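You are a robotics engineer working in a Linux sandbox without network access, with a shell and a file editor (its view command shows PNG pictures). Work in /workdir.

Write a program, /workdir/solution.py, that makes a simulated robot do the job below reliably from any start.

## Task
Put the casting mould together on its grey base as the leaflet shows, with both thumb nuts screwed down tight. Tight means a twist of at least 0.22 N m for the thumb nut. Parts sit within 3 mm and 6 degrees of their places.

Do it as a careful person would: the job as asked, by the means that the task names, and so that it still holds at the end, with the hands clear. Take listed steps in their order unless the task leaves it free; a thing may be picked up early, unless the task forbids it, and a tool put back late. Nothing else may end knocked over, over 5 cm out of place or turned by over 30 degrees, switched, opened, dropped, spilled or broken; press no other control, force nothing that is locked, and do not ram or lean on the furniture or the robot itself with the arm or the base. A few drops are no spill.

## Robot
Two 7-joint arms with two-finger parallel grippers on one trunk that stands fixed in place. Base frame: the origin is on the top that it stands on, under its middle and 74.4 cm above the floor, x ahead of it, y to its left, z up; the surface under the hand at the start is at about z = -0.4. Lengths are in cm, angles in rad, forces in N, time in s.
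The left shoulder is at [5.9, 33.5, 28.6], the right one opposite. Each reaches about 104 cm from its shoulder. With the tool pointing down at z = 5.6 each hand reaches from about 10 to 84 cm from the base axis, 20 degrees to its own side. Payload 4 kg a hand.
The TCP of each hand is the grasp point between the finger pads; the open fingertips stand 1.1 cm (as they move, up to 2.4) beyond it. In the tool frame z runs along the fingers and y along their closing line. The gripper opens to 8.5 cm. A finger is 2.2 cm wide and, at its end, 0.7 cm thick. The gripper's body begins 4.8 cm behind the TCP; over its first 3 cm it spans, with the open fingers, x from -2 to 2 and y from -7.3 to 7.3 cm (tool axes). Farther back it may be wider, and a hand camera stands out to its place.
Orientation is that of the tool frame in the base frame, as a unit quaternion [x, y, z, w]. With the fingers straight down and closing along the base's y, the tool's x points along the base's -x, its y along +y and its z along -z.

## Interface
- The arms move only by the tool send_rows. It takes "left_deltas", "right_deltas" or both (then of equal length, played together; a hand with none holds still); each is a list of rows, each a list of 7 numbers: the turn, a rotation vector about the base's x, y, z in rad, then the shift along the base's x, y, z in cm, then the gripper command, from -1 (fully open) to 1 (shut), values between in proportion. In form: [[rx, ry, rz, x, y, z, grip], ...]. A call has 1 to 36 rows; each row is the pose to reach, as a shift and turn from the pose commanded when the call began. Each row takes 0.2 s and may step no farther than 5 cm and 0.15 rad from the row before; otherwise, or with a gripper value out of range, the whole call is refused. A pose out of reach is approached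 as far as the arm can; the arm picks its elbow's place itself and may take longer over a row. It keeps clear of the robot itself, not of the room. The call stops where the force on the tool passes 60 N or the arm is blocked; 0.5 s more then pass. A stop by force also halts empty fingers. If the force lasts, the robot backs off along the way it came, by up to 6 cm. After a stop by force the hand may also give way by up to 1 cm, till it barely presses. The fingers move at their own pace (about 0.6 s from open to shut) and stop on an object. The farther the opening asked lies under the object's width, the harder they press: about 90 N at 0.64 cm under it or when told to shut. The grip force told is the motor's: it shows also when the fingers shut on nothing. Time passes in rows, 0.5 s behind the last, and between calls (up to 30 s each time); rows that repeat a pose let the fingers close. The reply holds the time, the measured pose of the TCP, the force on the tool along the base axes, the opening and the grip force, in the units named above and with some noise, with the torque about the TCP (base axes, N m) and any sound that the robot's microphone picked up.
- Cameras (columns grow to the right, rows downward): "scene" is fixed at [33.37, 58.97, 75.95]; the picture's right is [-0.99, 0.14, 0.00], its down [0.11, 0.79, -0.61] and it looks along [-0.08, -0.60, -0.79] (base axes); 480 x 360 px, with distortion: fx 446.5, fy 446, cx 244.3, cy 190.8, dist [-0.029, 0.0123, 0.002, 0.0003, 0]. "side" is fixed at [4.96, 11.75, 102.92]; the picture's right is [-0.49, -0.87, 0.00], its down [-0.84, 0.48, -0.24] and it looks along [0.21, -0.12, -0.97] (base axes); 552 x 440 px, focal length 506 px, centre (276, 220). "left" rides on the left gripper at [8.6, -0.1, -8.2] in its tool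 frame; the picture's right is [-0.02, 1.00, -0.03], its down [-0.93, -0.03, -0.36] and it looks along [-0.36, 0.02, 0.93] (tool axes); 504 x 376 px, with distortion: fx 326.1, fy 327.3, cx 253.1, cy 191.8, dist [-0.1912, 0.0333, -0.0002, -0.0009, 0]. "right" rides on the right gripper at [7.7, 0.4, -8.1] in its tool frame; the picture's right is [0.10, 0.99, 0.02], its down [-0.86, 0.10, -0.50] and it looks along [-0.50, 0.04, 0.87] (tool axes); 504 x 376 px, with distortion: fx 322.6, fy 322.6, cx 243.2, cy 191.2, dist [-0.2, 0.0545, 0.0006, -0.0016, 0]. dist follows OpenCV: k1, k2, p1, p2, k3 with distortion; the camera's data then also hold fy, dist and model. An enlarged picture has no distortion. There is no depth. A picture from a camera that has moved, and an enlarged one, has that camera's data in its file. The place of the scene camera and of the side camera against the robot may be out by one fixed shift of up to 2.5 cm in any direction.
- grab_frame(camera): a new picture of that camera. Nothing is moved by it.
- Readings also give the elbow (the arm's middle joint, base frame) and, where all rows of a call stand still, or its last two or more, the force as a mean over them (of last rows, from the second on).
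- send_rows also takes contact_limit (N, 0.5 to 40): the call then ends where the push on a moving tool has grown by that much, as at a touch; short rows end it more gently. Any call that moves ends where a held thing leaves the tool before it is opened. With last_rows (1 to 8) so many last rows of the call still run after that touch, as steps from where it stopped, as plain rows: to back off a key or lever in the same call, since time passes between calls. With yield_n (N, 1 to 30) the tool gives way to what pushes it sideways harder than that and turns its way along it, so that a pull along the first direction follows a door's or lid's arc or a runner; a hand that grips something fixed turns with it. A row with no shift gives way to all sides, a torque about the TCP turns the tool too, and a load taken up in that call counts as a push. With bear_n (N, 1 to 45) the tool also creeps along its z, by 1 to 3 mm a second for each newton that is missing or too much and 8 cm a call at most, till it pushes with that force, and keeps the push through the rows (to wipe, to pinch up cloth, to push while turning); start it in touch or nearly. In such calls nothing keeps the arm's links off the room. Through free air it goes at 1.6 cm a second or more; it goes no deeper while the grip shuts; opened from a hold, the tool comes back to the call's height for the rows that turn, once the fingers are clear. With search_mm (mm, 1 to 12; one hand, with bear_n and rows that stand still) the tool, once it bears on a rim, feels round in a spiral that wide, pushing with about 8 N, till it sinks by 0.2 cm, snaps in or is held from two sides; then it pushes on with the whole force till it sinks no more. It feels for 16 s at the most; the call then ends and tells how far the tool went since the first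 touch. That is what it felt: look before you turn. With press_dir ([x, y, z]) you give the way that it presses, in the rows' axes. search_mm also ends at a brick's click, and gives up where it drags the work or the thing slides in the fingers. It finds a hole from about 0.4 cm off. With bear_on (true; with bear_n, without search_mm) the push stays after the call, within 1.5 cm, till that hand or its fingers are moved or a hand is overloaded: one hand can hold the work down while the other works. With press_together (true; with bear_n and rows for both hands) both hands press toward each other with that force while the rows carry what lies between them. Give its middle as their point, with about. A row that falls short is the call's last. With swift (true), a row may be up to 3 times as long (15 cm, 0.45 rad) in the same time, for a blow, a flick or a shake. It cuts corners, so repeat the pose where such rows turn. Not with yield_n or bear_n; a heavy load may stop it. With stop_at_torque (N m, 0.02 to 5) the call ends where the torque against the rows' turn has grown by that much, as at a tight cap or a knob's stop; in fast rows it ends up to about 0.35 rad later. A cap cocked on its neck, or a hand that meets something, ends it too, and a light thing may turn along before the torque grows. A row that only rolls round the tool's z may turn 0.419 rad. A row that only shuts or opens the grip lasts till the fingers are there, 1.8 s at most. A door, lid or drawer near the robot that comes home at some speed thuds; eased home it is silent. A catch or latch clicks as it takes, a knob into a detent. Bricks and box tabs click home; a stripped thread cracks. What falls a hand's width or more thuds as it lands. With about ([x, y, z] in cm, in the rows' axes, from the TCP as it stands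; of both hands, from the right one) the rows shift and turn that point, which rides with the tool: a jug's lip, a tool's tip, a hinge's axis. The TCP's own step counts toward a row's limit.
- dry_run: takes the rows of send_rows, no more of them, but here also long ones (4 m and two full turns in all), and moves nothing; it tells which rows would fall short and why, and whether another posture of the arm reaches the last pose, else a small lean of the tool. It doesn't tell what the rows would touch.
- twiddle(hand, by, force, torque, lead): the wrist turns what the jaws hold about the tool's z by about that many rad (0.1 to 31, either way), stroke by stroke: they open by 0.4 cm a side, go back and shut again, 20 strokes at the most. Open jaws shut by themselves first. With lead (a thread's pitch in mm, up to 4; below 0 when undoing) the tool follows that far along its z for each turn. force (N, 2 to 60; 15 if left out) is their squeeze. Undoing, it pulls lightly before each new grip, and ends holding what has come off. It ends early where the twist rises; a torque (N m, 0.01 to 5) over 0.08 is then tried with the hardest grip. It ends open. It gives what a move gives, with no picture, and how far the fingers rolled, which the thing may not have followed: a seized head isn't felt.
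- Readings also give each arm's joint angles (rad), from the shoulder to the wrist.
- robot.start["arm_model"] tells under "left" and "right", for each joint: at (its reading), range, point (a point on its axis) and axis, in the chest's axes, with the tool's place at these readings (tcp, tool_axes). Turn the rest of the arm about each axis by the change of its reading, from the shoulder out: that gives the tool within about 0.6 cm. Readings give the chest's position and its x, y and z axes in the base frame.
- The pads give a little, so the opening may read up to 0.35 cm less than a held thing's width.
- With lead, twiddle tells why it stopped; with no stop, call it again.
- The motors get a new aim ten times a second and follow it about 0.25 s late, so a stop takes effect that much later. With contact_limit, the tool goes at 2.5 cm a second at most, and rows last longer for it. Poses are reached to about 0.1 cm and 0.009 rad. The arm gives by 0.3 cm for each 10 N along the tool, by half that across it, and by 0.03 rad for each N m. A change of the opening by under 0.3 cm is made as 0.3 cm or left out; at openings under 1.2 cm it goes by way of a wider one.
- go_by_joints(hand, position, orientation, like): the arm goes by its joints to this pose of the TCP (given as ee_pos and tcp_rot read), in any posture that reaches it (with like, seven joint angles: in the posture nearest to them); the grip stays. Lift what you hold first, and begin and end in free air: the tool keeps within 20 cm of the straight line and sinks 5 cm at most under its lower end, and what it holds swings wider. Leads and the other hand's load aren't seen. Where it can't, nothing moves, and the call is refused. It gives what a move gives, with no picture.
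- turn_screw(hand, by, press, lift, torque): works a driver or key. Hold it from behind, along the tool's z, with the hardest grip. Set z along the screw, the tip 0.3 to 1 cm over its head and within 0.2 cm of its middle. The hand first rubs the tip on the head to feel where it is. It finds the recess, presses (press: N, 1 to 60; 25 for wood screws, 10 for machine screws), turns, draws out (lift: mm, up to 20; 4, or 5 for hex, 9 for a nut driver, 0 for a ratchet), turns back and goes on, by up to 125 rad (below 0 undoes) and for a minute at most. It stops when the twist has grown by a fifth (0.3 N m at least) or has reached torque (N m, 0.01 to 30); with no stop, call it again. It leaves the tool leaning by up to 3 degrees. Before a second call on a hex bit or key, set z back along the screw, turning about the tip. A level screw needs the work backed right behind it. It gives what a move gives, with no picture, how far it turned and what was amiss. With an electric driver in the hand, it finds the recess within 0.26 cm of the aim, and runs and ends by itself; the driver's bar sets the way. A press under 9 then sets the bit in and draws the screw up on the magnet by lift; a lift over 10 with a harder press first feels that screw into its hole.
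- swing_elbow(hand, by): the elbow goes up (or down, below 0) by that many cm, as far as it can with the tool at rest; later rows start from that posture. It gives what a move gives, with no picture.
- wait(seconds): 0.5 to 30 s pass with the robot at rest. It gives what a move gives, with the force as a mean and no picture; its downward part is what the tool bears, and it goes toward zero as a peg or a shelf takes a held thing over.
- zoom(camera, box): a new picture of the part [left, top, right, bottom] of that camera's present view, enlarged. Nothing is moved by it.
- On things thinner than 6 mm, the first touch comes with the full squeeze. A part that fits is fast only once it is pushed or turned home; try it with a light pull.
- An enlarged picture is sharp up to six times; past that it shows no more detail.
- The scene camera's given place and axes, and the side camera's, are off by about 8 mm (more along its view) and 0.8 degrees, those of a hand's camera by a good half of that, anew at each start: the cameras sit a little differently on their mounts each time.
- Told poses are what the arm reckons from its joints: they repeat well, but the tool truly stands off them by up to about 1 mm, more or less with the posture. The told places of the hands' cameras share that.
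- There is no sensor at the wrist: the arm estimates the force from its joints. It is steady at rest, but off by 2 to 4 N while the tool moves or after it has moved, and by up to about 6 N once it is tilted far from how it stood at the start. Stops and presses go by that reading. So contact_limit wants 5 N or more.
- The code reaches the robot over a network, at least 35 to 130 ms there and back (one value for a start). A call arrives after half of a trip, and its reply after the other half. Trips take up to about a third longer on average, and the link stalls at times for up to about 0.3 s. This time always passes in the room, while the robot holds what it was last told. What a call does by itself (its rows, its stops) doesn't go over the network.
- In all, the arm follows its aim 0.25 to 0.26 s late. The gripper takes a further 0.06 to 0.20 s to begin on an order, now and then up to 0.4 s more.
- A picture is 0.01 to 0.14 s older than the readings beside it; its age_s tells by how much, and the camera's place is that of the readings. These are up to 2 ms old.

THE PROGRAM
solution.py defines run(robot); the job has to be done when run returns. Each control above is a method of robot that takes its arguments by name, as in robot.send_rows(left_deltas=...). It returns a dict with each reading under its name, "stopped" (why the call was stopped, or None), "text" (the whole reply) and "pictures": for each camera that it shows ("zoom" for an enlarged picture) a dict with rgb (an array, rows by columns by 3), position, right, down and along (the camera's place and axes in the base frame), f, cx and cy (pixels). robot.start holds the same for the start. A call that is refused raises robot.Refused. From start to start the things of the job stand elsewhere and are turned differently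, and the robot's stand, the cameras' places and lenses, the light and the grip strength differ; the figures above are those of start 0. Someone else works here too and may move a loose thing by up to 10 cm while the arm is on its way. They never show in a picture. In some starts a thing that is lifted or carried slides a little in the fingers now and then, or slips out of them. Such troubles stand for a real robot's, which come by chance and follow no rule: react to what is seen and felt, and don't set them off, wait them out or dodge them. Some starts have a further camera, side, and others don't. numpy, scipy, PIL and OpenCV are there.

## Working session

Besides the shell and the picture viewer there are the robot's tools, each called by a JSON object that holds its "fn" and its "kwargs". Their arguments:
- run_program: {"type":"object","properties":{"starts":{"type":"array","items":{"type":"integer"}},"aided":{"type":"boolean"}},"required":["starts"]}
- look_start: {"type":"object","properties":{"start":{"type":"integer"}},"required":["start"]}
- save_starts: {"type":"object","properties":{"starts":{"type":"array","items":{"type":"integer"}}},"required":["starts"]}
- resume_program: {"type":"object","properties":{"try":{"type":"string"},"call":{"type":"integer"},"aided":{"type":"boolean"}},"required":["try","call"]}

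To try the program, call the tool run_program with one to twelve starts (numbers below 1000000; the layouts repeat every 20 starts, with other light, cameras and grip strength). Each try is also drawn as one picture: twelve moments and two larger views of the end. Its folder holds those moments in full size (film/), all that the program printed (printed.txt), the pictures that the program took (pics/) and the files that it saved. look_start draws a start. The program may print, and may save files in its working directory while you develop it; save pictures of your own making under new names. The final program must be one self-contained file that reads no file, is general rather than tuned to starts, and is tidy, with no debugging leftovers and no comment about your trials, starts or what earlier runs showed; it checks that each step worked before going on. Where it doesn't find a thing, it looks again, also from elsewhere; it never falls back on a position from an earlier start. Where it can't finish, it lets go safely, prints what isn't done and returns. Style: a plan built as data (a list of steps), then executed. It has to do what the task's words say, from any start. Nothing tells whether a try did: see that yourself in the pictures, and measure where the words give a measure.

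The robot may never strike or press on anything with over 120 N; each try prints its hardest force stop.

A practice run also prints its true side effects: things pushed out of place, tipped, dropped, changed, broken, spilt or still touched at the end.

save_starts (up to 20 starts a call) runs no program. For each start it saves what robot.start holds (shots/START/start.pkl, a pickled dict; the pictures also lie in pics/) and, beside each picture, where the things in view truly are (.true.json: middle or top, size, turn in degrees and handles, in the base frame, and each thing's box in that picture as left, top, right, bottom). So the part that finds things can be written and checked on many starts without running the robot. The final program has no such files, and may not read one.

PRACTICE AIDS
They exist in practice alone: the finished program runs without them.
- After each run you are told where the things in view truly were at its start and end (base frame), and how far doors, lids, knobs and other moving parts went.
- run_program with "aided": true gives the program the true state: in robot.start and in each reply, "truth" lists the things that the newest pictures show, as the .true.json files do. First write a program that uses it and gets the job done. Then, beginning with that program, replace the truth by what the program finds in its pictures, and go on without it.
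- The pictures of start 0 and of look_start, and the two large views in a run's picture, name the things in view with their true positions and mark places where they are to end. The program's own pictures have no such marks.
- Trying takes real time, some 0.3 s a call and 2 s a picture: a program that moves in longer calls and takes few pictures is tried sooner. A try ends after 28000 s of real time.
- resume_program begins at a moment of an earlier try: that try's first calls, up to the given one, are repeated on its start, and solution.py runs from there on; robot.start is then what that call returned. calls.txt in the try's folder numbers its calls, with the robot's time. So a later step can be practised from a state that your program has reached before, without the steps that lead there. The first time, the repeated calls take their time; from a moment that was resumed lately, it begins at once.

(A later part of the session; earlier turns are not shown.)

```bash
cd /workdir && ls && wc -l src/*.py dev/* && cat src/a_geom.py src/b_kit.py
```

```text
build.sh
dev
ed.py
lay.py
lib0.py
mont.py
pics
runs
shots
solution.py
src
start0
summ.py
summ.txt
truth.py
v
   218 src/a_geom.py
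   135 src/b_kit.py
   164 src/c_vision.py
   235 src/d_arm.py
   133 src/e_find.py
   283 src/f_scene.py
   333 src/g_job.py
     3 dev/cal.pkl
     7 dev/cal2.pkl
    56 dev/dims.py
    32 dev/env.py
     3 dev/lg.sh
    67 dev/m0.py
    64 dev/mock.py
    29 dev/plan_test.py
    22 dev/t.py
    19 dev/t2.py
    10 dev/t3.py
    20 dev/t4.py
    20 dev/t_.py
    57 dev/tail_gather.py
    78 dev/tail_log.py
    20 dev/tail_x.py
  2008 total
"""Puts the casting mould together on its base, in the order of the leaflet.

The hand cameras are calibrated on the marks printed on the base. Each part is found
by fitting its edge model to pictures, is measured again in the fingers right over its
seat, is lowered by feel, and is looked at once more after it is let go.
Lengths are in cm, angles in rad, forces in N; a pose is a 4 x 4 matrix.
"""
import itertools
from collections import namedtuple
from dataclasses import dataclass

import cv2
import numpy as np
from scipy.optimize import least_squares
from scipy.spatial.transform import Rotation

HANDS = ("left", "right")
X, Y, Z = np.eye(3)
PI = np.pi


# ---------------------------------------------------------------- poses

def shift(*offset):
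    pose = np.eye(4)
    pose[:3, 3] = np.ravel(offset)
    return pose


def turn(vector):
    pose = np.eye(4)
    pose[:3, :3] = cv2.Rodrigues(np.array(vector, float))[0]
    return pose


def inverse(pose):
    return np.linalg.inv(pose)


def apply(pose, points):
    return points @ pose[:3, :3].T + pose[:3, 3]


def unit(vectors):
    return vectors / np.maximum(np.linalg.norm(vectors, axis=-1, keepdims=True), 1e-9)


def make_pose(position, axes):
    pose = shift(position)
    pose[:3, :3] = Rotation.from_matrix(np.transpose(axes)).as_matrix()
    return pose


def difference(start, end):
    """The shift and the turn from one pose to another, in the axes they are given in."""
    rotation = Rotation.from_matrix(end[:3, :3] @ start[:3, :3].T)
    return np.r_[end[:3, 3] - start[:3, 3], rotation.as_rotvec()]


def moved(pose, change):
    """The pose after a change as difference() gives it."""
    result = turn(change[3:]) @ pose
    result[:3, 3] = pose[:3, 3] + change[:3]
    return result


def raised(pose, height):
    return shift(0, 0, height) @ pose


def scaled(pose, scale):
    return shift(pose[:3, 3] * (scale - 1)) @ pose


def distance(one, other):
    return np.linalg.norm(one[:3, 3] - other[:3, 3])


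def angle(one, other):
    return np.linalg.norm(difference(one, other)[3:])


def yaw_of(pose):
    return np.arctan2(pose[1, 0], pose[0, 0])


# ---------------------------------------------------------------- solids

class Box(namedtuple("Box", "pose half corner")):
    """A box whose edges along its z are rounded by `corner`."""

    def at(self, pose):
        return Box(pose @ self.pose, self.half, self.corner)

    def gap(self, points):
        """Signed distance of points from the surface."""
        out = np.abs((points - self.pose[:3, 3]) @ self.pose[:3, :3]) - self.half
        flat = out[:, :2] + self.corner
        side = np.hypot(*np.maximum(flat, 0).T) + np.minimum(flat.max(1), 0) - self.corner
        return (np.hypot(np.maximum(side, 0), np.maximum(out[:, 2], 0))
                + np.minimum(np.maximum(side, out[:, 2]), 0))

    def hides(self, points, eye, grow):
        """Which points the box, grown by so much, hides from the eye."""
        start = (points - self.pose[:3, 3]) @ self.pose[:3, :3]
        ray = (eye - points) @ self.pose[:3, :3] + 1e-12
        half = self.half + grow
        near, far = (-half - start) / ray, (half - start) / ray
        enter = np.maximum(np.minimum(near, far).max(1), 0)
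        return enter < np.minimum(np.maximum(near, far).min(1), 1)


def box(xs, ys, zs, corner=0.0):
    ends = np.array([xs, ys, zs], float)
    return Box(shift(ends.mean(1)), np.abs(ends[:, 1] - ends[:, 0]) / 2, corner)


def column(x, y, radius, zs):
    return box((x - radius, x + radius), (y - radius, y + radius), zs, radius)


# ---------------------------------------------------------------- edge models
# An edge sample is a row of: point, tangent, the two faces' normals, the edge's radius.

def rectangle(half_x, half_y, corner=0.0, middle=(0, 0)):
    """An outline, counter-clockwise."""
    points = []
    for quarter, signs in enumerate(((1, 1), (-1, 1), (-1, -1), (1, -1))):
        for a in (quarter + np.linspace(0, 1, 7 if corner else 1)) * PI / 2:
            points.append(np.multiply(signs, (half_x - corner, half_y - corner))
                          + corner * np.array([np.cos(a), np.sin(a)]))
    return np.array(points) + middle


def circle(radius, middle=(0, 0), count=48):
    a = np.arange(count) * 2 * PI / count
    return radius * np.c_[np.cos(a), np.sin(a)] + middle


def sides(outline):
    """The start, length, direction and outward normal of each side of an outline."""
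    starts = np.c_[outline, np.zeros(len(outline))]
    spans = np.roll(starts, -1, 0) - starts
    return list(zip(starts, np.linalg.norm(spans, axis=1), unit(spans), np.cross(unit(spans), Z)))


def rim(outline, z, step, facing=1, radius=0.0, flat=False):
    """Samples round a level outline; a flat one is seen from every side, like print."""
    rows, owed = [], 0.5
    for start, length, along, outward in sides(outline):
        owed += length / step
        count, owed = int(owed), owed % 1
        for i in range(count):
            point = start + along * length * (i + 1) / (count + 1) + z * Z
            rows.append(np.r_[point, along, facing * Z, -facing * Z if flat else outward, radius])
    return rows


def prism(outline, bottom, top, step, radius):
    """Samples of all edges of an outline drawn out along z."""
    rows = rim(outline, top, step, 1, radius) + rim(outline, bottom, step, -1, radius)
    faces = sides(outline)
    for (*_, before), (start, _, _, after) in zip(faces[-1:] + faces, faces):
        rounded = radius if np.cross(before, after)[2] > 0.9 else 0.0
        for z in np.linspace(bottom, top, max(int((top - bottom) / step), 4) + 3)[1:-1]:
            rows.append(np.r_[start + z * Z, Z, before, after, rounded])
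    return rows


def stood_up(rows):
    """Samples of a plate drawn in the x-y plane, stood upright."""
    rows = np.array(rows)
    vectors = rows[:, :12].reshape(-1, 3) @ turn(PI / 2 * X)[:3, :3].T
    return list(np.c_[vectors.reshape(-1, 12), rows[:, 12]])


def mirrored(right_half):
    right_half = np.array(right_half, float)
    return np.r_[right_half, right_half[::-1] * (-1, 1)]


class Shape:
    """Edge samples and solid boxes of a thing, scaled to the size of this kit."""

    def __init__(self, edges, boxes, scale=1.0):
        edges = np.array(edges)
        self.points, self.radii = edges[:, :3] * scale, edges[:, 12:] * scale
        self.tangents, self.first, self.second = edges[:, 3:6], edges[:, 6:9], edges[:, 9:12]
        self.boxes = [Box(scaled(b.pose, scale), b.half * scale, b.corner * scale) for b in boxes]
        self.half = np.abs(self.points).max(0)
        self.reach = np.linalg.norm(self.points, axis=1).max()

    def edges(self, pose):
        turned = [vectors @ pose[:3, :3].T for vectors in (self.tangents, self.first, self.second)]
        return np.hstack([apply(pose, self.points), *turned, self.radii])

    def solids(self, pose):
        return [b.at(pose) for b in self.boxes]

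    def contour(self, pose, eye):
        """The points, tangents and weights of the edges that show from the eye."""
        eye = apply(inverse(pose), eye)
        view = unit(eye - self.points)
        first, second = (self.first * view).sum(1) > 0, (self.second * view).sum(1) > 0
        outline = first != second
        keep = outline | (first & ((self.first * self.second).sum(1) < 0.5))
        outline, view, tangents = outline[keep], view[keep], self.tangents[keep]
        points, outward = self.points[keep], (self.first + self.second)[keep]
        shown = np.linalg.norm(np.cross(tangents, view), axis=1) > 0.2
        for b in self.boxes:
            shown &= ~b.hides(points, eye, -0.01 - 0.3 * b.corner * (X + Y))
        across = unit(np.cross(tangents, view))
        across *= np.sign((across * outward).sum(1))[:, None]
        bulge = np.where(outline[:, None], across, unit(outward))
        points = points + self.radii[keep] * (bulge - outward)
        return (apply(pose, points[shown]), tangents[shown] @ pose[:3, :3].T,
                np.where(outline, 1.0, 0.25)[shown])


# ---------------------------------------------------------------- the kit
# Proportions of the parts. The kit's size is one factor on them, measured at each start.
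# A part's origin is its middle; the base's is the middle of its top, with x along the studs.

BASE_THICKNESS, STUD_X, STUD_TOP, PEG_TOP = 1.8, 7.568, 5.525, 0.79
CORE_AT, POST_AT, WALL_TOP, COLLAR_TOP = 2.45, 4.9, 4.0, 4.8
RACK_FLOOR, RACK_TOP, RACK_PITCH = 0.64, 1.36, 2.9
NUT_RADIUS, NUT_HALF = 1.2, 0.4
BOTH = (1, -1)


def base_model():
    edges = prism(rectangle(9.25, 6.84, 0.5), -BASE_THICKNESS, 0, 0.7, 0.07)
    marks = [rectangle(4.512, 0.191), rectangle(0.191, 4.512)]
    boxes = [box((-9.25, 9.25), (-6.84, 6.84), (-BASE_THICKNESS, 0), 0.5)]
    for i in BOTH:
        ring, square, stud = (i * CORE_AT, i * CORE_AT), (i * CORE_AT, -i * CORE_AT), (i * STUD_X, 0)
        marks += [circle(1.559, ring), circle(1.339, ring),
                  rectangle(1.433, 1.433, 0.26, square), rectangle(1.2125, 1.2125, 0, square)]
        marks += [rectangle(0.845, 0.845, 0, (i * POST_AT, j * POST_AT)) for j in BOTH]
        edges += prism(circle(0.3, stud, 24), 0, STUD_TOP - 0.08, 0.3, 0.0)
        boxes += [column(*stud, 0.3, (0, STUD_TOP)), column(*ring, 0.4, (0, PEG_TOP)),
                  column(*square, 0.4, (0, PEG_TOP))]
    return edges + [row for mark in marks for row in rim(mark, 0, 0.35, flat=True)], boxes


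def round_core_model():
    return prism(circle(1.585), -0.88, 0.88, 0.12, 0.1), [column(0, 0, 1.585, (-0.88, 0.88))]


def square_core_model():
    return (prism(rectangle(1.455, 1.455, 0.32), -0.88, 0.88, 0.14, 0.1),
            [box((-1.455, 1.455), (-1.455, 1.455), (-0.88, 0.88), 0.32)])


def post_model():
    face = np.array([(0.8, -0.25), (0.4, -0.25), (0.4, 0.25), (0.8, 0.25), (0.8, 0.8)])
    outline = np.vstack([face @ turn(i * PI / 2 * Z)[:2, :2].T for i in range(4)])
    ribs = [box((0.25 * i, 0.8 * i), (0.25 * j, 0.8 * j), (-2.5, 2.5)) for i in BOTH for j in BOTH]
    edges = prism(outline, -2.5, 2.5, 0.3, 0.035)
    edges += rim(outline, 2.5, 0.17, 1, 0.035) + rim(outline, -2.5, 0.17, -1, 0.035)
    return edges, ribs + [box((-0.4, 0.4), (-0.4, 0.4), (-2.5, 2.5))]


def plate_model(right_half, blocks):
    boxes = [box((i * x0, i * x1), (-0.2, 0.2), zs) for x0, x1, *zs in blocks
             for i in (BOTH if x0 > 0 else (1,))]
    return stood_up(prism(mirrored(right_half), -0.2, 0.2, 0.18, 0.035)), boxes


def wall_model():
    return plate_model([(4.45, -2), (4.45, 2), (0.25, 2), (0.25, 1.05)],
                       [(-4.45, 4.45, -2, 1.05), (0.25, 4.45, -2, 2)])


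def blue_divider_model():
    return plate_model([(4.65, -2), (4.65, 1.11), (5.63, 1.11), (5.63, 2), (0.26, 2), (0.26, -0.04)],
                       [(-4.65, 4.65, -2, -0.04), (0.26, 4.65, -2, 2), (0.26, 5.63, 1.11, 2)])


def yellow_divider_model():
    return plate_model([(0.26, 0.04), (0.26, -2), (4.65, -2), (4.65, 1.11), (5.63, 1.11), (5.63, 2)],
                       [(-4.65, 4.65, 0.04, 2), (0.26, 4.65, -2, 2), (-5.63, 5.63, 1.11, 2)])


def collar_model():
    edges = prism(rectangle(8.68, 5.865, 0.66), -0.4, 0.4, 0.35, 0.04)
    edges += prism(rectangle(4.585, 4.585)[::-1], -0.4, 0.4, 0.35, 0.04)
    boxes = []
    for i in BOTH:
        edges += rim(circle(0.38, (i * STUD_X, 0)), 0.4, 0.12, flat=True)
        boxes += [box((4.585 * i, 8.68 * i), (-5.865, 5.865), (-0.4, 0.4)),
                  box((-8, 8), (4.585 * i, 5.865 * i), (-0.4, 0.4))]
    return edges, boxes


def nut_model():
    edges = prism(circle(NUT_RADIUS), -NUT_HALF, NUT_HALF, 0.1, 0.08)
    return (edges + rim(circle(0.32), NUT_HALF, 0.06, flat=True),
            [column(0, 0, NUT_RADIUS, (-NUT_HALF, NUT_HALF))])


@dataclass(frozen=True)
class Colour:
    """Ranges of hue (degrees), saturation and brightness, with the base's grey at 90."""
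    hue: tuple = (0, 360)
    saturation: tuple = (0, 1)
    brightness: float = 0

    def mask(self, rgb):
        hue, saturation, value = cv2.split(cv2.cvtColor(rgb, cv2.COLOR_RGB2HSV))
        return (((hue - self.hue[0]) % 360 <= self.hue[1] - self.hue[0]) & (value > self.brightness)
                & (saturation >= self.saturation[0]) & (saturation <= self.saturation[1]))


Pinch = namedtuple("Pinch", "pose width")


def pinches(points, width, count):
    """Places to grip a part, with the fingers pointing down it and closing in `count` directions."""
    return [Pinch(shift(point) @ turn(2 * PI * i / count * Z) @ turn(PI * Y), width)
            for point in points for i in range(count)]


@dataclass(frozen=True, eq=False)
class Kind:
    """A sort of part."""
    name: str
    model: object
    colour: Colour
    turns: int          # in how many turns about its z it looks the same; 0 for all
    pinches: list
    entry: float        # how far it slides into its seat
    plate: bool = False


MAT = Colour((165, 260), (0.08, 1))
ROUND_CORE = Kind("round core", round_core_model, Colour((315, 358), (0.22, 0.6)), 0,
                  pinches([(0, 0, 0.25)], 3.17, 1), PEG_TOP)
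SQUARE_CORE = Kind("square core", square_core_model, Colour((85, 165), (0.12, 0.6)), 4,
                   pinches([(0, 0, 0.25)], 2.91, 1), PEG_TOP)
POST = Kind("corner post", post_model, Colour(saturation=(0, 0.35), brightness=70), 4,
            pinches([(0, 0, 1.5)], 1.6, 1), 1.0)
WALL = Kind("mould wall", wall_model, Colour(saturation=(0, 0.17), brightness=135), 2,
            pinches([(0, 0, 1.2), (2, 0, 1.2), (-2, 0, 1.2)], 0.4, 1), WALL_TOP, True)
BLUE_DIVIDER = Kind("blue divider", blue_divider_model, Colour((200, 240), (0.34, 1)), 2,
                    pinches([(0, 0, 1.2)], 0.4, 1), WALL_TOP, True)
YELLOW_DIVIDER = Kind("yellow divider", yellow_divider_model, Colour((34, 62), (0.38, 1), 120), 2,
                      pinches([(2, 0, 1.2)], 0.4, 2), WALL_TOP, True)
COLLAR = Kind("pouring collar", collar_model, Colour((8, 35), (0.42, 1)), 2,
              pinches([(0, 5.225, 0)], 1.28, 2), STUD_TOP - WALL_TOP)
NUT = Kind("thumb nut", nut_model, Colour((28, 62), (0.4, 1)), 0,
           pinches([(0, 0, 0)], 2 * NUT_RADIUS, 1), STUD_TOP - COLLAR_TOP)
KINDS = (COLLAR, WALL, BLUE_DIVIDER, YELLOW_DIVIDER, ROUND_CORE, SQUARE_CORE, NUT, POST)
```

```bash
cd /workdir && cat src/c_vision.py src/d_arm.py
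```

```text
# ---------------------------------------------------------------- pictures

def lookup(image, pixels):
    pixels = pixels.astype(np.float32)
    return cv2.remap(image, pixels[..., 0], pixels[..., 1], cv2.INTER_LINEAR,
                     borderMode=cv2.BORDER_REPLICATE)


def edge_field(image, faint=3.0):
    """For each pixel, the doubled direction of its gradient; about 1 long on a clear edge."""
    gx = cv2.Sobel(image, cv2.CV_32F, 1, 0, scale=1 / 8)
    gy = cv2.Sobel(image, cv2.CV_32F, 0, 1, scale=1 / 8)
    xx, yy, xy = (gx * gx).sum(2), (gy * gy).sum(2), (gx * gy).sum(2)
    level = cv2.dilate(xx + yy, np.ones((3, 3))) + faint ** 2
    return np.dstack([xx - yy, 2 * xy]) / level[..., None]


def doubled(normals):
    return np.c_[normals[:, 0] ** 2 - normals[:, 1] ** 2, 2 * normals[:, 0] * normals[:, 1]]


class Picture:
    """A picture with its camera: `told` is the camera's given pose, `pose` the corrected one."""

    def __init__(self, data, hand=None):
        self.hand, self.fingers = hand, []
        self.raw = np.asarray(data["rgb"])
        self.rgb = self.raw.astype(np.float32)
        self.pose = self.told = make_pose(data["position"], [data["right"], data["down"], data["along"]])
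        self.focal = np.array([data["f"], data.get("fy", data["f"])])
        self.centre = np.array([data["cx"], data["cy"]]) - 0.5
        self.lens = np.array(data.get("dist", np.zeros(5)), float)
        self.size = np.array(self.raw.shape[1::-1])

    @property
    def eye(self):
        return self.pose[:3, 3]

    def reseat(self, motion):
        """Moves the camera to where the picture shows it to be."""
        self.pose = motion @ self.pose

    def project(self, points, pose=None):
        pose = self.pose if pose is None else pose
        local = (points - pose[:3, 3]) @ pose[:3, :3]
        depth = np.maximum(local[..., 2], 1e-3)
        x, y = local[..., 0] / depth, local[..., 1] / depth
        k1, k2, p1, p2, k3 = self.lens
        r2 = np.minimum(x * x + y * y, 1.6)
        gain = 1 + r2 * (k1 + r2 * (k2 + r2 * k3)) + 2 * np.clip(p1 * y + p2 * x, -0.01, 0.01)
        return np.stack([x * gain + p2 * r2, y * gain + p1 * r2], -1) * self.focal + self.centre

    def contains(self, pixels, border=3):
        return ((pixels > border) & (pixels < self.size - 1 - border)).all(-1)

    def shows(self, points, others=()):
        shown = self.contains(self.project(points))
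        for solid in [*self.fingers, *others]:
            shown &= ~solid.hides(points, self.eye, 0.04)
        return shown


class Trace:
    """The edges of a shape at a pose, as one picture should show them."""

    def __init__(self, shape, pose, picture, others, pivot):
        points, tangents, weights = shape.contour(pose, picture.eye)
        shown = picture.shows(points, others)
        points, tangents = points[shown], tangents[shown]
        self.picture, self.weights = picture, weights[shown]
        self.share = self.weights.sum() / max(weights.sum(), 1)
        self.pixels = picture.project(points)
        along = unit(picture.project(points + 0.01 * tangents) - self.pixels)
        self.along, self.normals = along, along[:, ::-1] * (1, -1)
        self.zoom = picture.focal[0] / np.linalg.norm(pose[:3, 3] - picture.eye)
        axes = pivot[:3, :3].T
        motions = [*axes, *(np.cross(axis, points - pivot[:3, 3]) for axis in axes)]
        self.flow = np.stack([picture.project(points + 1e-3 * m) - self.pixels
                              for m in motions], -1) * 1e3

    def offsets(self, window):
        """How far off, in pixels, the picture has an edge by each sample (nan for none)."""
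        steps = np.arange(-np.ceil(window) - 1.5, np.ceil(window) + 1.6, 0.5)
        line = self.pixels[:, None] + steps[:, None] * self.normals[:, None]
        colours = sum(lookup(self.picture.rgb, line + t * self.along[:, None])
                      for t in (-1.5, 0, 1.5)) / 6
        rise = colours[:, 4:] + colours[:, 3:-1] - colours[:, 1:-3] - colours[:, :-4]
        slope = np.linalg.norm(rise, axis=2)
        before, here, after, steps = slope[:, :-2], slope[:, 1:-1], slope[:, 2:], steps[3:-3]
        peaks = (here >= before) & (here >= after) & (here > 5)
        merit = peaks * np.sqrt(here) * np.exp(-(steps / window) ** 2)
        best = np.arange(len(merit)), merit.argmax(1)
        bend = np.minimum(before[best] - 2 * here[best] + after[best], -1e-6)
        found = steps[best[1]] + 0.25 * (before[best] - after[best]) / bend
        return np.where(merit[best] > 0, found, np.nan)


Fit = namedtuple("Fit", "pose support share")


def traces_of(shape, pose, pictures, others, pivot):
    traces = [Trace(shape, pose, picture, others, pivot) for picture in pictures]
    return [trace for trace in traces if len(trace.weights) >= 6]


def nudged(pose, pivot, change):
    return pivot @ shift(change[:3]) @ turn(change[3:]) @ inverse(pivot) @ pose


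def roughly(shape, pose, pictures, slack, others=(), pivot=None):
    """Searches within the slack (shifts and turns in the pivot's axes) for the best pose."""
    pivot = pose if pivot is None else pivot
    traces = traces_of(shape, pose, pictures, others, pivot)
    if not traces:
        return pose
    random, slack = np.random.default_rng(0), np.array(slack, float)
    fields = [edge_field(cv2.GaussianBlur(t.picture.rgb, (0, 0), 0.7)) for t in traces]
    changes = np.r_[np.zeros((1, 6)), random.uniform(-1, 1, (3000, 6)) * slack]
    for spread in (0.12, 0.06, 0.03):
        scores = 0
        for trace, field in zip(traces, fields):
            some = slice(None, None, len(trace.weights) // 200 + 1)
            flow = trace.flow[some]
            sweep = np.median(np.linalg.norm(flow * slack, axis=(1, 2)))
            field = cv2.GaussianBlur(field, (0, 0), np.clip(0.5 * spread * sweep, 1, 12))
            pixels = trace.pixels[some] + np.tensordot(changes, flow, (1, 2))
            wanted = doubled(trace.normals[some]) * trace.weights[some, None]
            scores = scores + np.tensordot(lookup(field, pixels), wanted)
        scores *= 1 - 0.02 * ((changes / np.maximum(slack, 1e-6)) ** 2).sum(1)
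        best = changes[np.argsort(-scores)[:20]]
        changes = np.r_[best, np.repeat(best, 50, 0) + random.normal(0, 0.6, (1000, 6)) * spread * slack]
    return nudged(pose, pivot, best[0])


def closely(shape, pose, pictures, slack, others=(), pivot=None):
    """Draws a pose that is about right onto the edges in the pictures."""
    pivot = pose if pivot is None else pivot
    stiffness = np.diag(1 / np.maximum(slack, 1e-6) ** 2)
    change = np.zeros(6)
    for reach in (0.15, 0.08, 0.05, 0.04):
        traces = traces_of(shape, nudged(pose, pivot, change), pictures, others, pivot)
        if not traces:
            return Fit(pose, 0.0, 0.0)
        windows = [max(1.5, reach * trace.zoom) for trace in traces]
        misses = np.concatenate([t.offsets(w) / w for t, w in zip(traces, windows)])
        rates = np.concatenate([np.einsum("ni,nij->nj", t.normals, t.flow) / w
                                for t, w in zip(traces, windows)])
        weights = np.concatenate([trace.weights for trace in traces])
        misses, step = np.nan_to_num(misses, nan=1e3), np.zeros(6)
        for width in (1.0, 0.7, 0.5, 0.4, 0.4):
            trust = weights / (1 + ((misses - rates @ step) / width) ** 2) ** 2
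            step = np.linalg.solve(rates.T * trust @ rates + stiffness,
                                   rates.T @ (trust * misses) - stiffness @ change)
        change += step
    support = np.average(np.abs(misses - rates @ step) < 0.6, weights=weights)
    return Fit(nudged(pose, pivot, change), support, max(trace.share for trace in traces))


def fit(shape, pose, pictures, slack, others=(), pivot=None):
    pivot = pose if pivot is None else pivot
    pose = roughly(shape, pose, pictures, slack, others, pivot)
    return closely(shape, pose, pictures, slack, others, pivot)


# ---------------------------------------------------------------- the arms

DOWN = turn(PI * Y)
WIDEST = 8.5


class Setback(Exception):
    """An attempt failed in a way that another one may mend."""


def fingertip(opening):
    """How far the fingertips stand beyond the TCP."""
    return np.sqrt(5.75 ** 2 - (opening / 2 - 0.55) ** 2) - 3.33


def finger_boxes(opening):
    tip, pad = fingertip(opening), opening / 2
    tiers = [(1.1, pad, pad + 0.75, tip, tip - 0.6), (1.1, pad, pad + 1.35, tip - 0.6, tip - 3.7),
             (1.4, pad, pad + 3.1, tip - 3.7, tip - 5.6), (1.95, pad, pad + 1.4, tip - 3.7, -4.5),
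             (1.95, 0.6, pad + 1.2, -4.0, -7.0), (0.9, 3.0, 4.6 + pad / 2, tip - 5.0, -6.0),
             (0.9, 3.0, 6.3 + pad / 4, -5.0, -9.0)]
    return [box((-x, x), (i * y0, i * y1), zs) for x, y0, y1, *zs in tiers for i in BOTH]


def skin(boxes, step):
    """Points all over the boxes, as balls (x, y, z, radius) without size."""
    points = []
    for b in boxes:
        axes = [np.linspace(-h, h, int(2 * h / step) + 2) for h in b.half]
        grid = np.stack(np.meshgrid(*axes), -1).reshape(-1, 3)
        grid = apply(b.pose, grid[(np.abs(grid) > b.half - 1e-6).any(1)])
        points.append(grid[b.gap(grid) < 0.2 * b.corner + 1e-3])
    points = np.vstack(points)
    return np.c_[points, np.zeros(len(points))]


def carried(poses, balls):
    """The balls, given in a frame, at each of that frame's poses."""
    return np.vstack([np.c_[apply(pose, balls[:, :3]), balls[:, 3]] for pose in poses])


def clearance(balls, solids, enough=3.0):
    """The least gap between balls and solids, as far as it is under `enough`."""
    low = (balls[:, :3] - balls[:, 3:]).min(0) - enough
    high = (balls[:, :3] + balls[:, 3:]).max(0) + enough
    for solid in solids:
        middle, span = solid.pose[:3, 3], np.abs(solid.pose[:3, :3]) @ solid.half
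        if (middle + span > low).all() and (middle - span < high).all():
            near = balls[(np.abs(balls[:, :3] - middle) < span + balls[:, 3:] + enough).all(1)]
            if len(near):
                enough = min(enough, (solid.gap(near[:, :3]) - near[:, 3]).min())
    return enough


class Chain:
    """The kinematics of one arm."""

    def __init__(self, model, chest):
        self.limits = np.array(model["range"])
        self.points, self.axes = np.array(model["point"]) + chest, unit(np.array(model["axis"]))
        self.tcp = make_pose(np.add(model["tcp"], chest), model["tool_axes"])
        upright = self.frames(-np.array([model["at"]]))[0]
        self.tcp = upright[6] @ self.tcp
        self.points = np.array([apply(f, p) for f, p in zip(upright, self.points)])
        self.axes = np.round([f[:3, :3] @ a for f, a in zip(upright, self.axes)])

    def frames(self, joints):
        """How each link is displaced, for each row of joint angles."""
        frame, frames = np.eye(4), []
        for point, axis, angles in zip(self.points, self.axes, joints.T):
            step = np.tile(np.eye(4), (len(angles), 1, 1))
            step[:, :3, :3] = Rotation.from_rotvec(angles[:, None] * axis).as_matrix()
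            step[:, :3, 3] = point - step[:, :3, :3] @ point
            frame = frame @ step
            frames.append(frame)
        return np.stack(frames, 1)

    def tools(self, joints):
        return self.frames(joints)[:, 6] @ self.tcp

    def balls(self, joints):
        """Balls that cover the arm from above the shoulder to the gripper's palm."""
        frames = self.frames(np.atleast_2d(joints))
        shoulder, elbow, wrist = (frames[:, i, :3] @ np.r_[self.points[i], 1] for i in (1, 3, 5))
        tcp = (frames[:, 6] @ self.tcp)[:, :3, 3]
        balls = [(elbow, 6.0), (wrist, 5.0)]
        balls += [(shoulder + t * (elbow - shoulder), 4.9) for t in np.linspace(0.4, 0.9, 6)]
        balls += [(elbow + t * (wrist - elbow), 4.3) for t in np.linspace(0.15, 0.85, 6)]
        balls += [(wrist + t * (tcp - wrist), 4.2) for t in np.linspace(0.12, 0.66, 6)]
        return np.vstack([np.c_[middle, np.full(len(middle), r)] for middle, r in balls])

    def postures(self, pose):
        """Joint angles for a pose, for several elbow places and both wrist flips, and their costs."""
        swivel = np.repeat([0, -0.3, 0.3, -0.6, 0.6, -1.0, 1.0], 2)
        flip, sign = np.resize(BOTH, len(swivel)), self.axes[:, 2]
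        upper, fore = np.diff(self.points[[1, 3, 5], 2])
        goal = apply(pose @ inverse(self.tcp), self.points[5])
        aim = np.tile(goal - np.r_[self.points[0, :2], self.points[1, 2]], (len(swivel), 1))
        for _ in range(3):
            bend = np.arccos(np.clip(((aim ** 2).sum(1) - upper ** 2 - fore ** 2) / (2 * upper * fore), -1, 1))
            out, aside = fore * np.sin(bend) * [np.cos(swivel), sign[2] * np.sin(swivel)]
            radial = np.sqrt(np.maximum((aim[:, :2] ** 2).sum(1) - aside ** 2, 0))
            joints = np.c_[sign[0] * (np.arctan2(aim[:, 1], aim[:, 0]) - np.arctan2(aside, radial)),
                           np.arctan2(radial, aim[:, 2]) - np.arctan2(out, upper + fore * np.cos(bend)),
                           swivel, bend]
            forearm = self.frames(joints)[:, 3]
            miss = goal - forearm[:, :3] @ np.r_[self.points[5], 1]
            aim += miss
        w = forearm[:, :3, :3].transpose(0, 2, 1) @ pose[:3, :3] @ self.tcp[:3, :3].T
        joints = np.c_[joints, sign[4] * np.arctan2(flip * w[:, 1, 2], flip * w[:, 0, 2]),
                       flip * np.arccos(np.clip(w[:, 2, 2], -1, 1)),
                       sign[6] * np.arctan2(flip * w[:, 2, 1], -flip * w[:, 2, 0])]
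        spare = np.minimum(joints - self.limits[:, 0], self.limits[:, 1] - joints).min(1)
        cost = (0.6 * np.abs(swivel) + 0.2 * np.abs(joints[:, 4]) + 4 * np.maximum(0.3 - spare, 0)
                + 3 * np.maximum(0.35 - np.abs(joints[:, 5]), 0) + 2 * np.maximum(0.9 - bend, 0))
        possible = (spare > 0.06) & (bend > 0.4) & (np.linalg.norm(miss, axis=1) < 0.3)
        return joints, np.where(possible, cost, np.inf)


class Hand:
    """One arm with its gripper and camera."""

    def __init__(self, robot, name, readings):
        self.robot, self.name, self.readings = robot, name, readings
        self.chain = Chain(robot.start["arm_model"][name], robot.start["chest position"])
        self.lens = Picture(robot.start["pictures"][name])
        self.told_mount = inverse(self.pose) @ self.lens.told
        self.correction, self.balance = np.eye(4), 1.0
        self.aim, self.asked = self.pose, WIDEST
        self.load, self.hold = None, None  # the part in the fingers, and the tool's pose in its frame

    def read(self, what):
        return np.array(self.readings[f"{self.name}_{what}"])

    @property
    def pose(self):
        return shift(self.read("ee_pos")) @ turn(Rotation.from_quat(self.read("tcp_rot")).as_rotvec())

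    @property
    def joints(self):
        return self.read("joint angles")

    @property
    def opening(self):
        return float(self.read("width"))

    @property
    def mount(self):
        return self.told_mount @ self.correction

    def balls(self, opening, step):
        """Balls, in the tool's frame, that cover the fingers and the cameras on the wrist."""
        camera = np.r_[apply(self.mount, -1.2 * Z), 3.0]
        housing = [(5.6, y, -16.3, 2.4) for y in (-3, 0, 3)] + [(-4.0, 0, -9.0, 2.8)]
        return np.vstack([skin(finger_boxes(opening), step), camera, housing])

    def call(self, control, **arguments):
        reply = getattr(self.robot, control)(**arguments)
        self.readings.update({key: value for key, value in reply.items() if key.startswith(HANDS)})
        if self.load:
            self.load.pose = self.pose @ inverse(self.hold)
        return reply

    def send(self, changes, **options):
        grip = float(np.clip(1 - 2 * self.asked / WIDEST, -1, 1))
        rows = [[*map(float, change[3:]), *map(float, change[:3]), grip] for change in changes]
        reply = self.call("send_rows", **{f"{self.name}_deltas": rows}, **options)
        aim = moved(self.aim, changes[-1])
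        self.aim = moved(aim, difference(aim, self.pose) * (1 if reply["stopped"] else 0.45))
        return reply

    def move(self, goal, step=2.5, **options):
        """Goes straight to a pose, in rows of about `step`."""
        change = difference(self.aim, goal)
        count = int(max(np.linalg.norm(change[:3]) / step, np.linalg.norm(change[3:]) / 0.1)) + 1
        return self.send(np.linspace(0, change, min(count, 36) + 1)[1:], **options)

    def sink(self, goal, step):
        """Lines up over a pose and goes down to it, or as far as the first touch."""
        change = difference(self.aim, goal)
        changes = np.tile(change, (min(int(abs(change[2]) / step) + 1, 36), 1))
        changes[:, 2] = np.linspace(0, change[2], len(changes) + 1)[1:]
        return self.send(changes, contact_limit=8)

    def grip(self, opening):
        self.asked = opening
        return self.send(np.zeros((1, 6)))

    def swing(self, goal, joints):
        """Goes to a pose by the joints."""
        try:
            reply = self.call("go_by_joints", hand=self.name, position=goal[:3, 3].tolist(),
                              orientation=Rotation.from_matrix(goal[:3, :3]).as_quat().tolist(),
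                              like=joints.tolist())
        except self.robot.Refused as refusal:
            raise Setback(f"the {self.name} arm refused a move: {refusal}") from None
        self.aim = self.pose
        if reply["stopped"] or distance(self.pose, goal) > 2:
            raise Setback(f"the {self.name} arm stopped on its way: {reply['stopped']}")

    def facing(self, eye, target):
        """The tool poses at which the camera looks from a place at a target."""
        along = unit(np.subtract(target, eye, dtype=float))
        right = unit(np.cross(along, (1, 0.1, 2)))
        camera = make_pose(eye, [right, np.cross(along, right), along])
        return [camera @ turn(roll * Z) @ inverse(self.mount) for roll in np.arange(12) * PI / 6]

    def picture(self, low, high):
        """An enlarged picture of a part of the view, given in shares of its width and height."""
        corners = np.r_[low * self.lens.size, high * self.lens.size]
        data = self.call("zoom", camera=self.name, box=corners.tolist())["pictures"]["zoom"]
        picture = Picture(data, self)
        self.correct(picture)
        tool = self.tool_in(picture)
        picture.fingers = [b.at(tool) for b in finger_boxes(self.opening)]
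        return picture

    def correct(self, picture):
        picture.pose = picture.told @ self.correction
        picture.rgb = (picture.raw * self.balance).astype(np.float32)

    def picture_of(self, points, border):
        """A picture that the points fill, with so many cm round them."""
        camera = self.pose @ self.mount
        around = points[:, None] + border * np.r_[camera[:3, :2].T, -camera[:3, :2].T]
        shares = np.clip(self.lens.project(around.reshape(-1, 3), camera) / self.lens.size, 0, 1)
        half = np.clip(np.ptp(shares, axis=0).max() / 2, 0.1, 0.5)
        middle = np.clip((shares.min(0) + shares.max(0)) / 2, half, 1 - half)
        return self.picture(middle - half, middle + half)

    def tool_in(self, picture):
        """The tool's pose at the time of a picture."""
        return picture.told @ inverse(self.told_mount)
```

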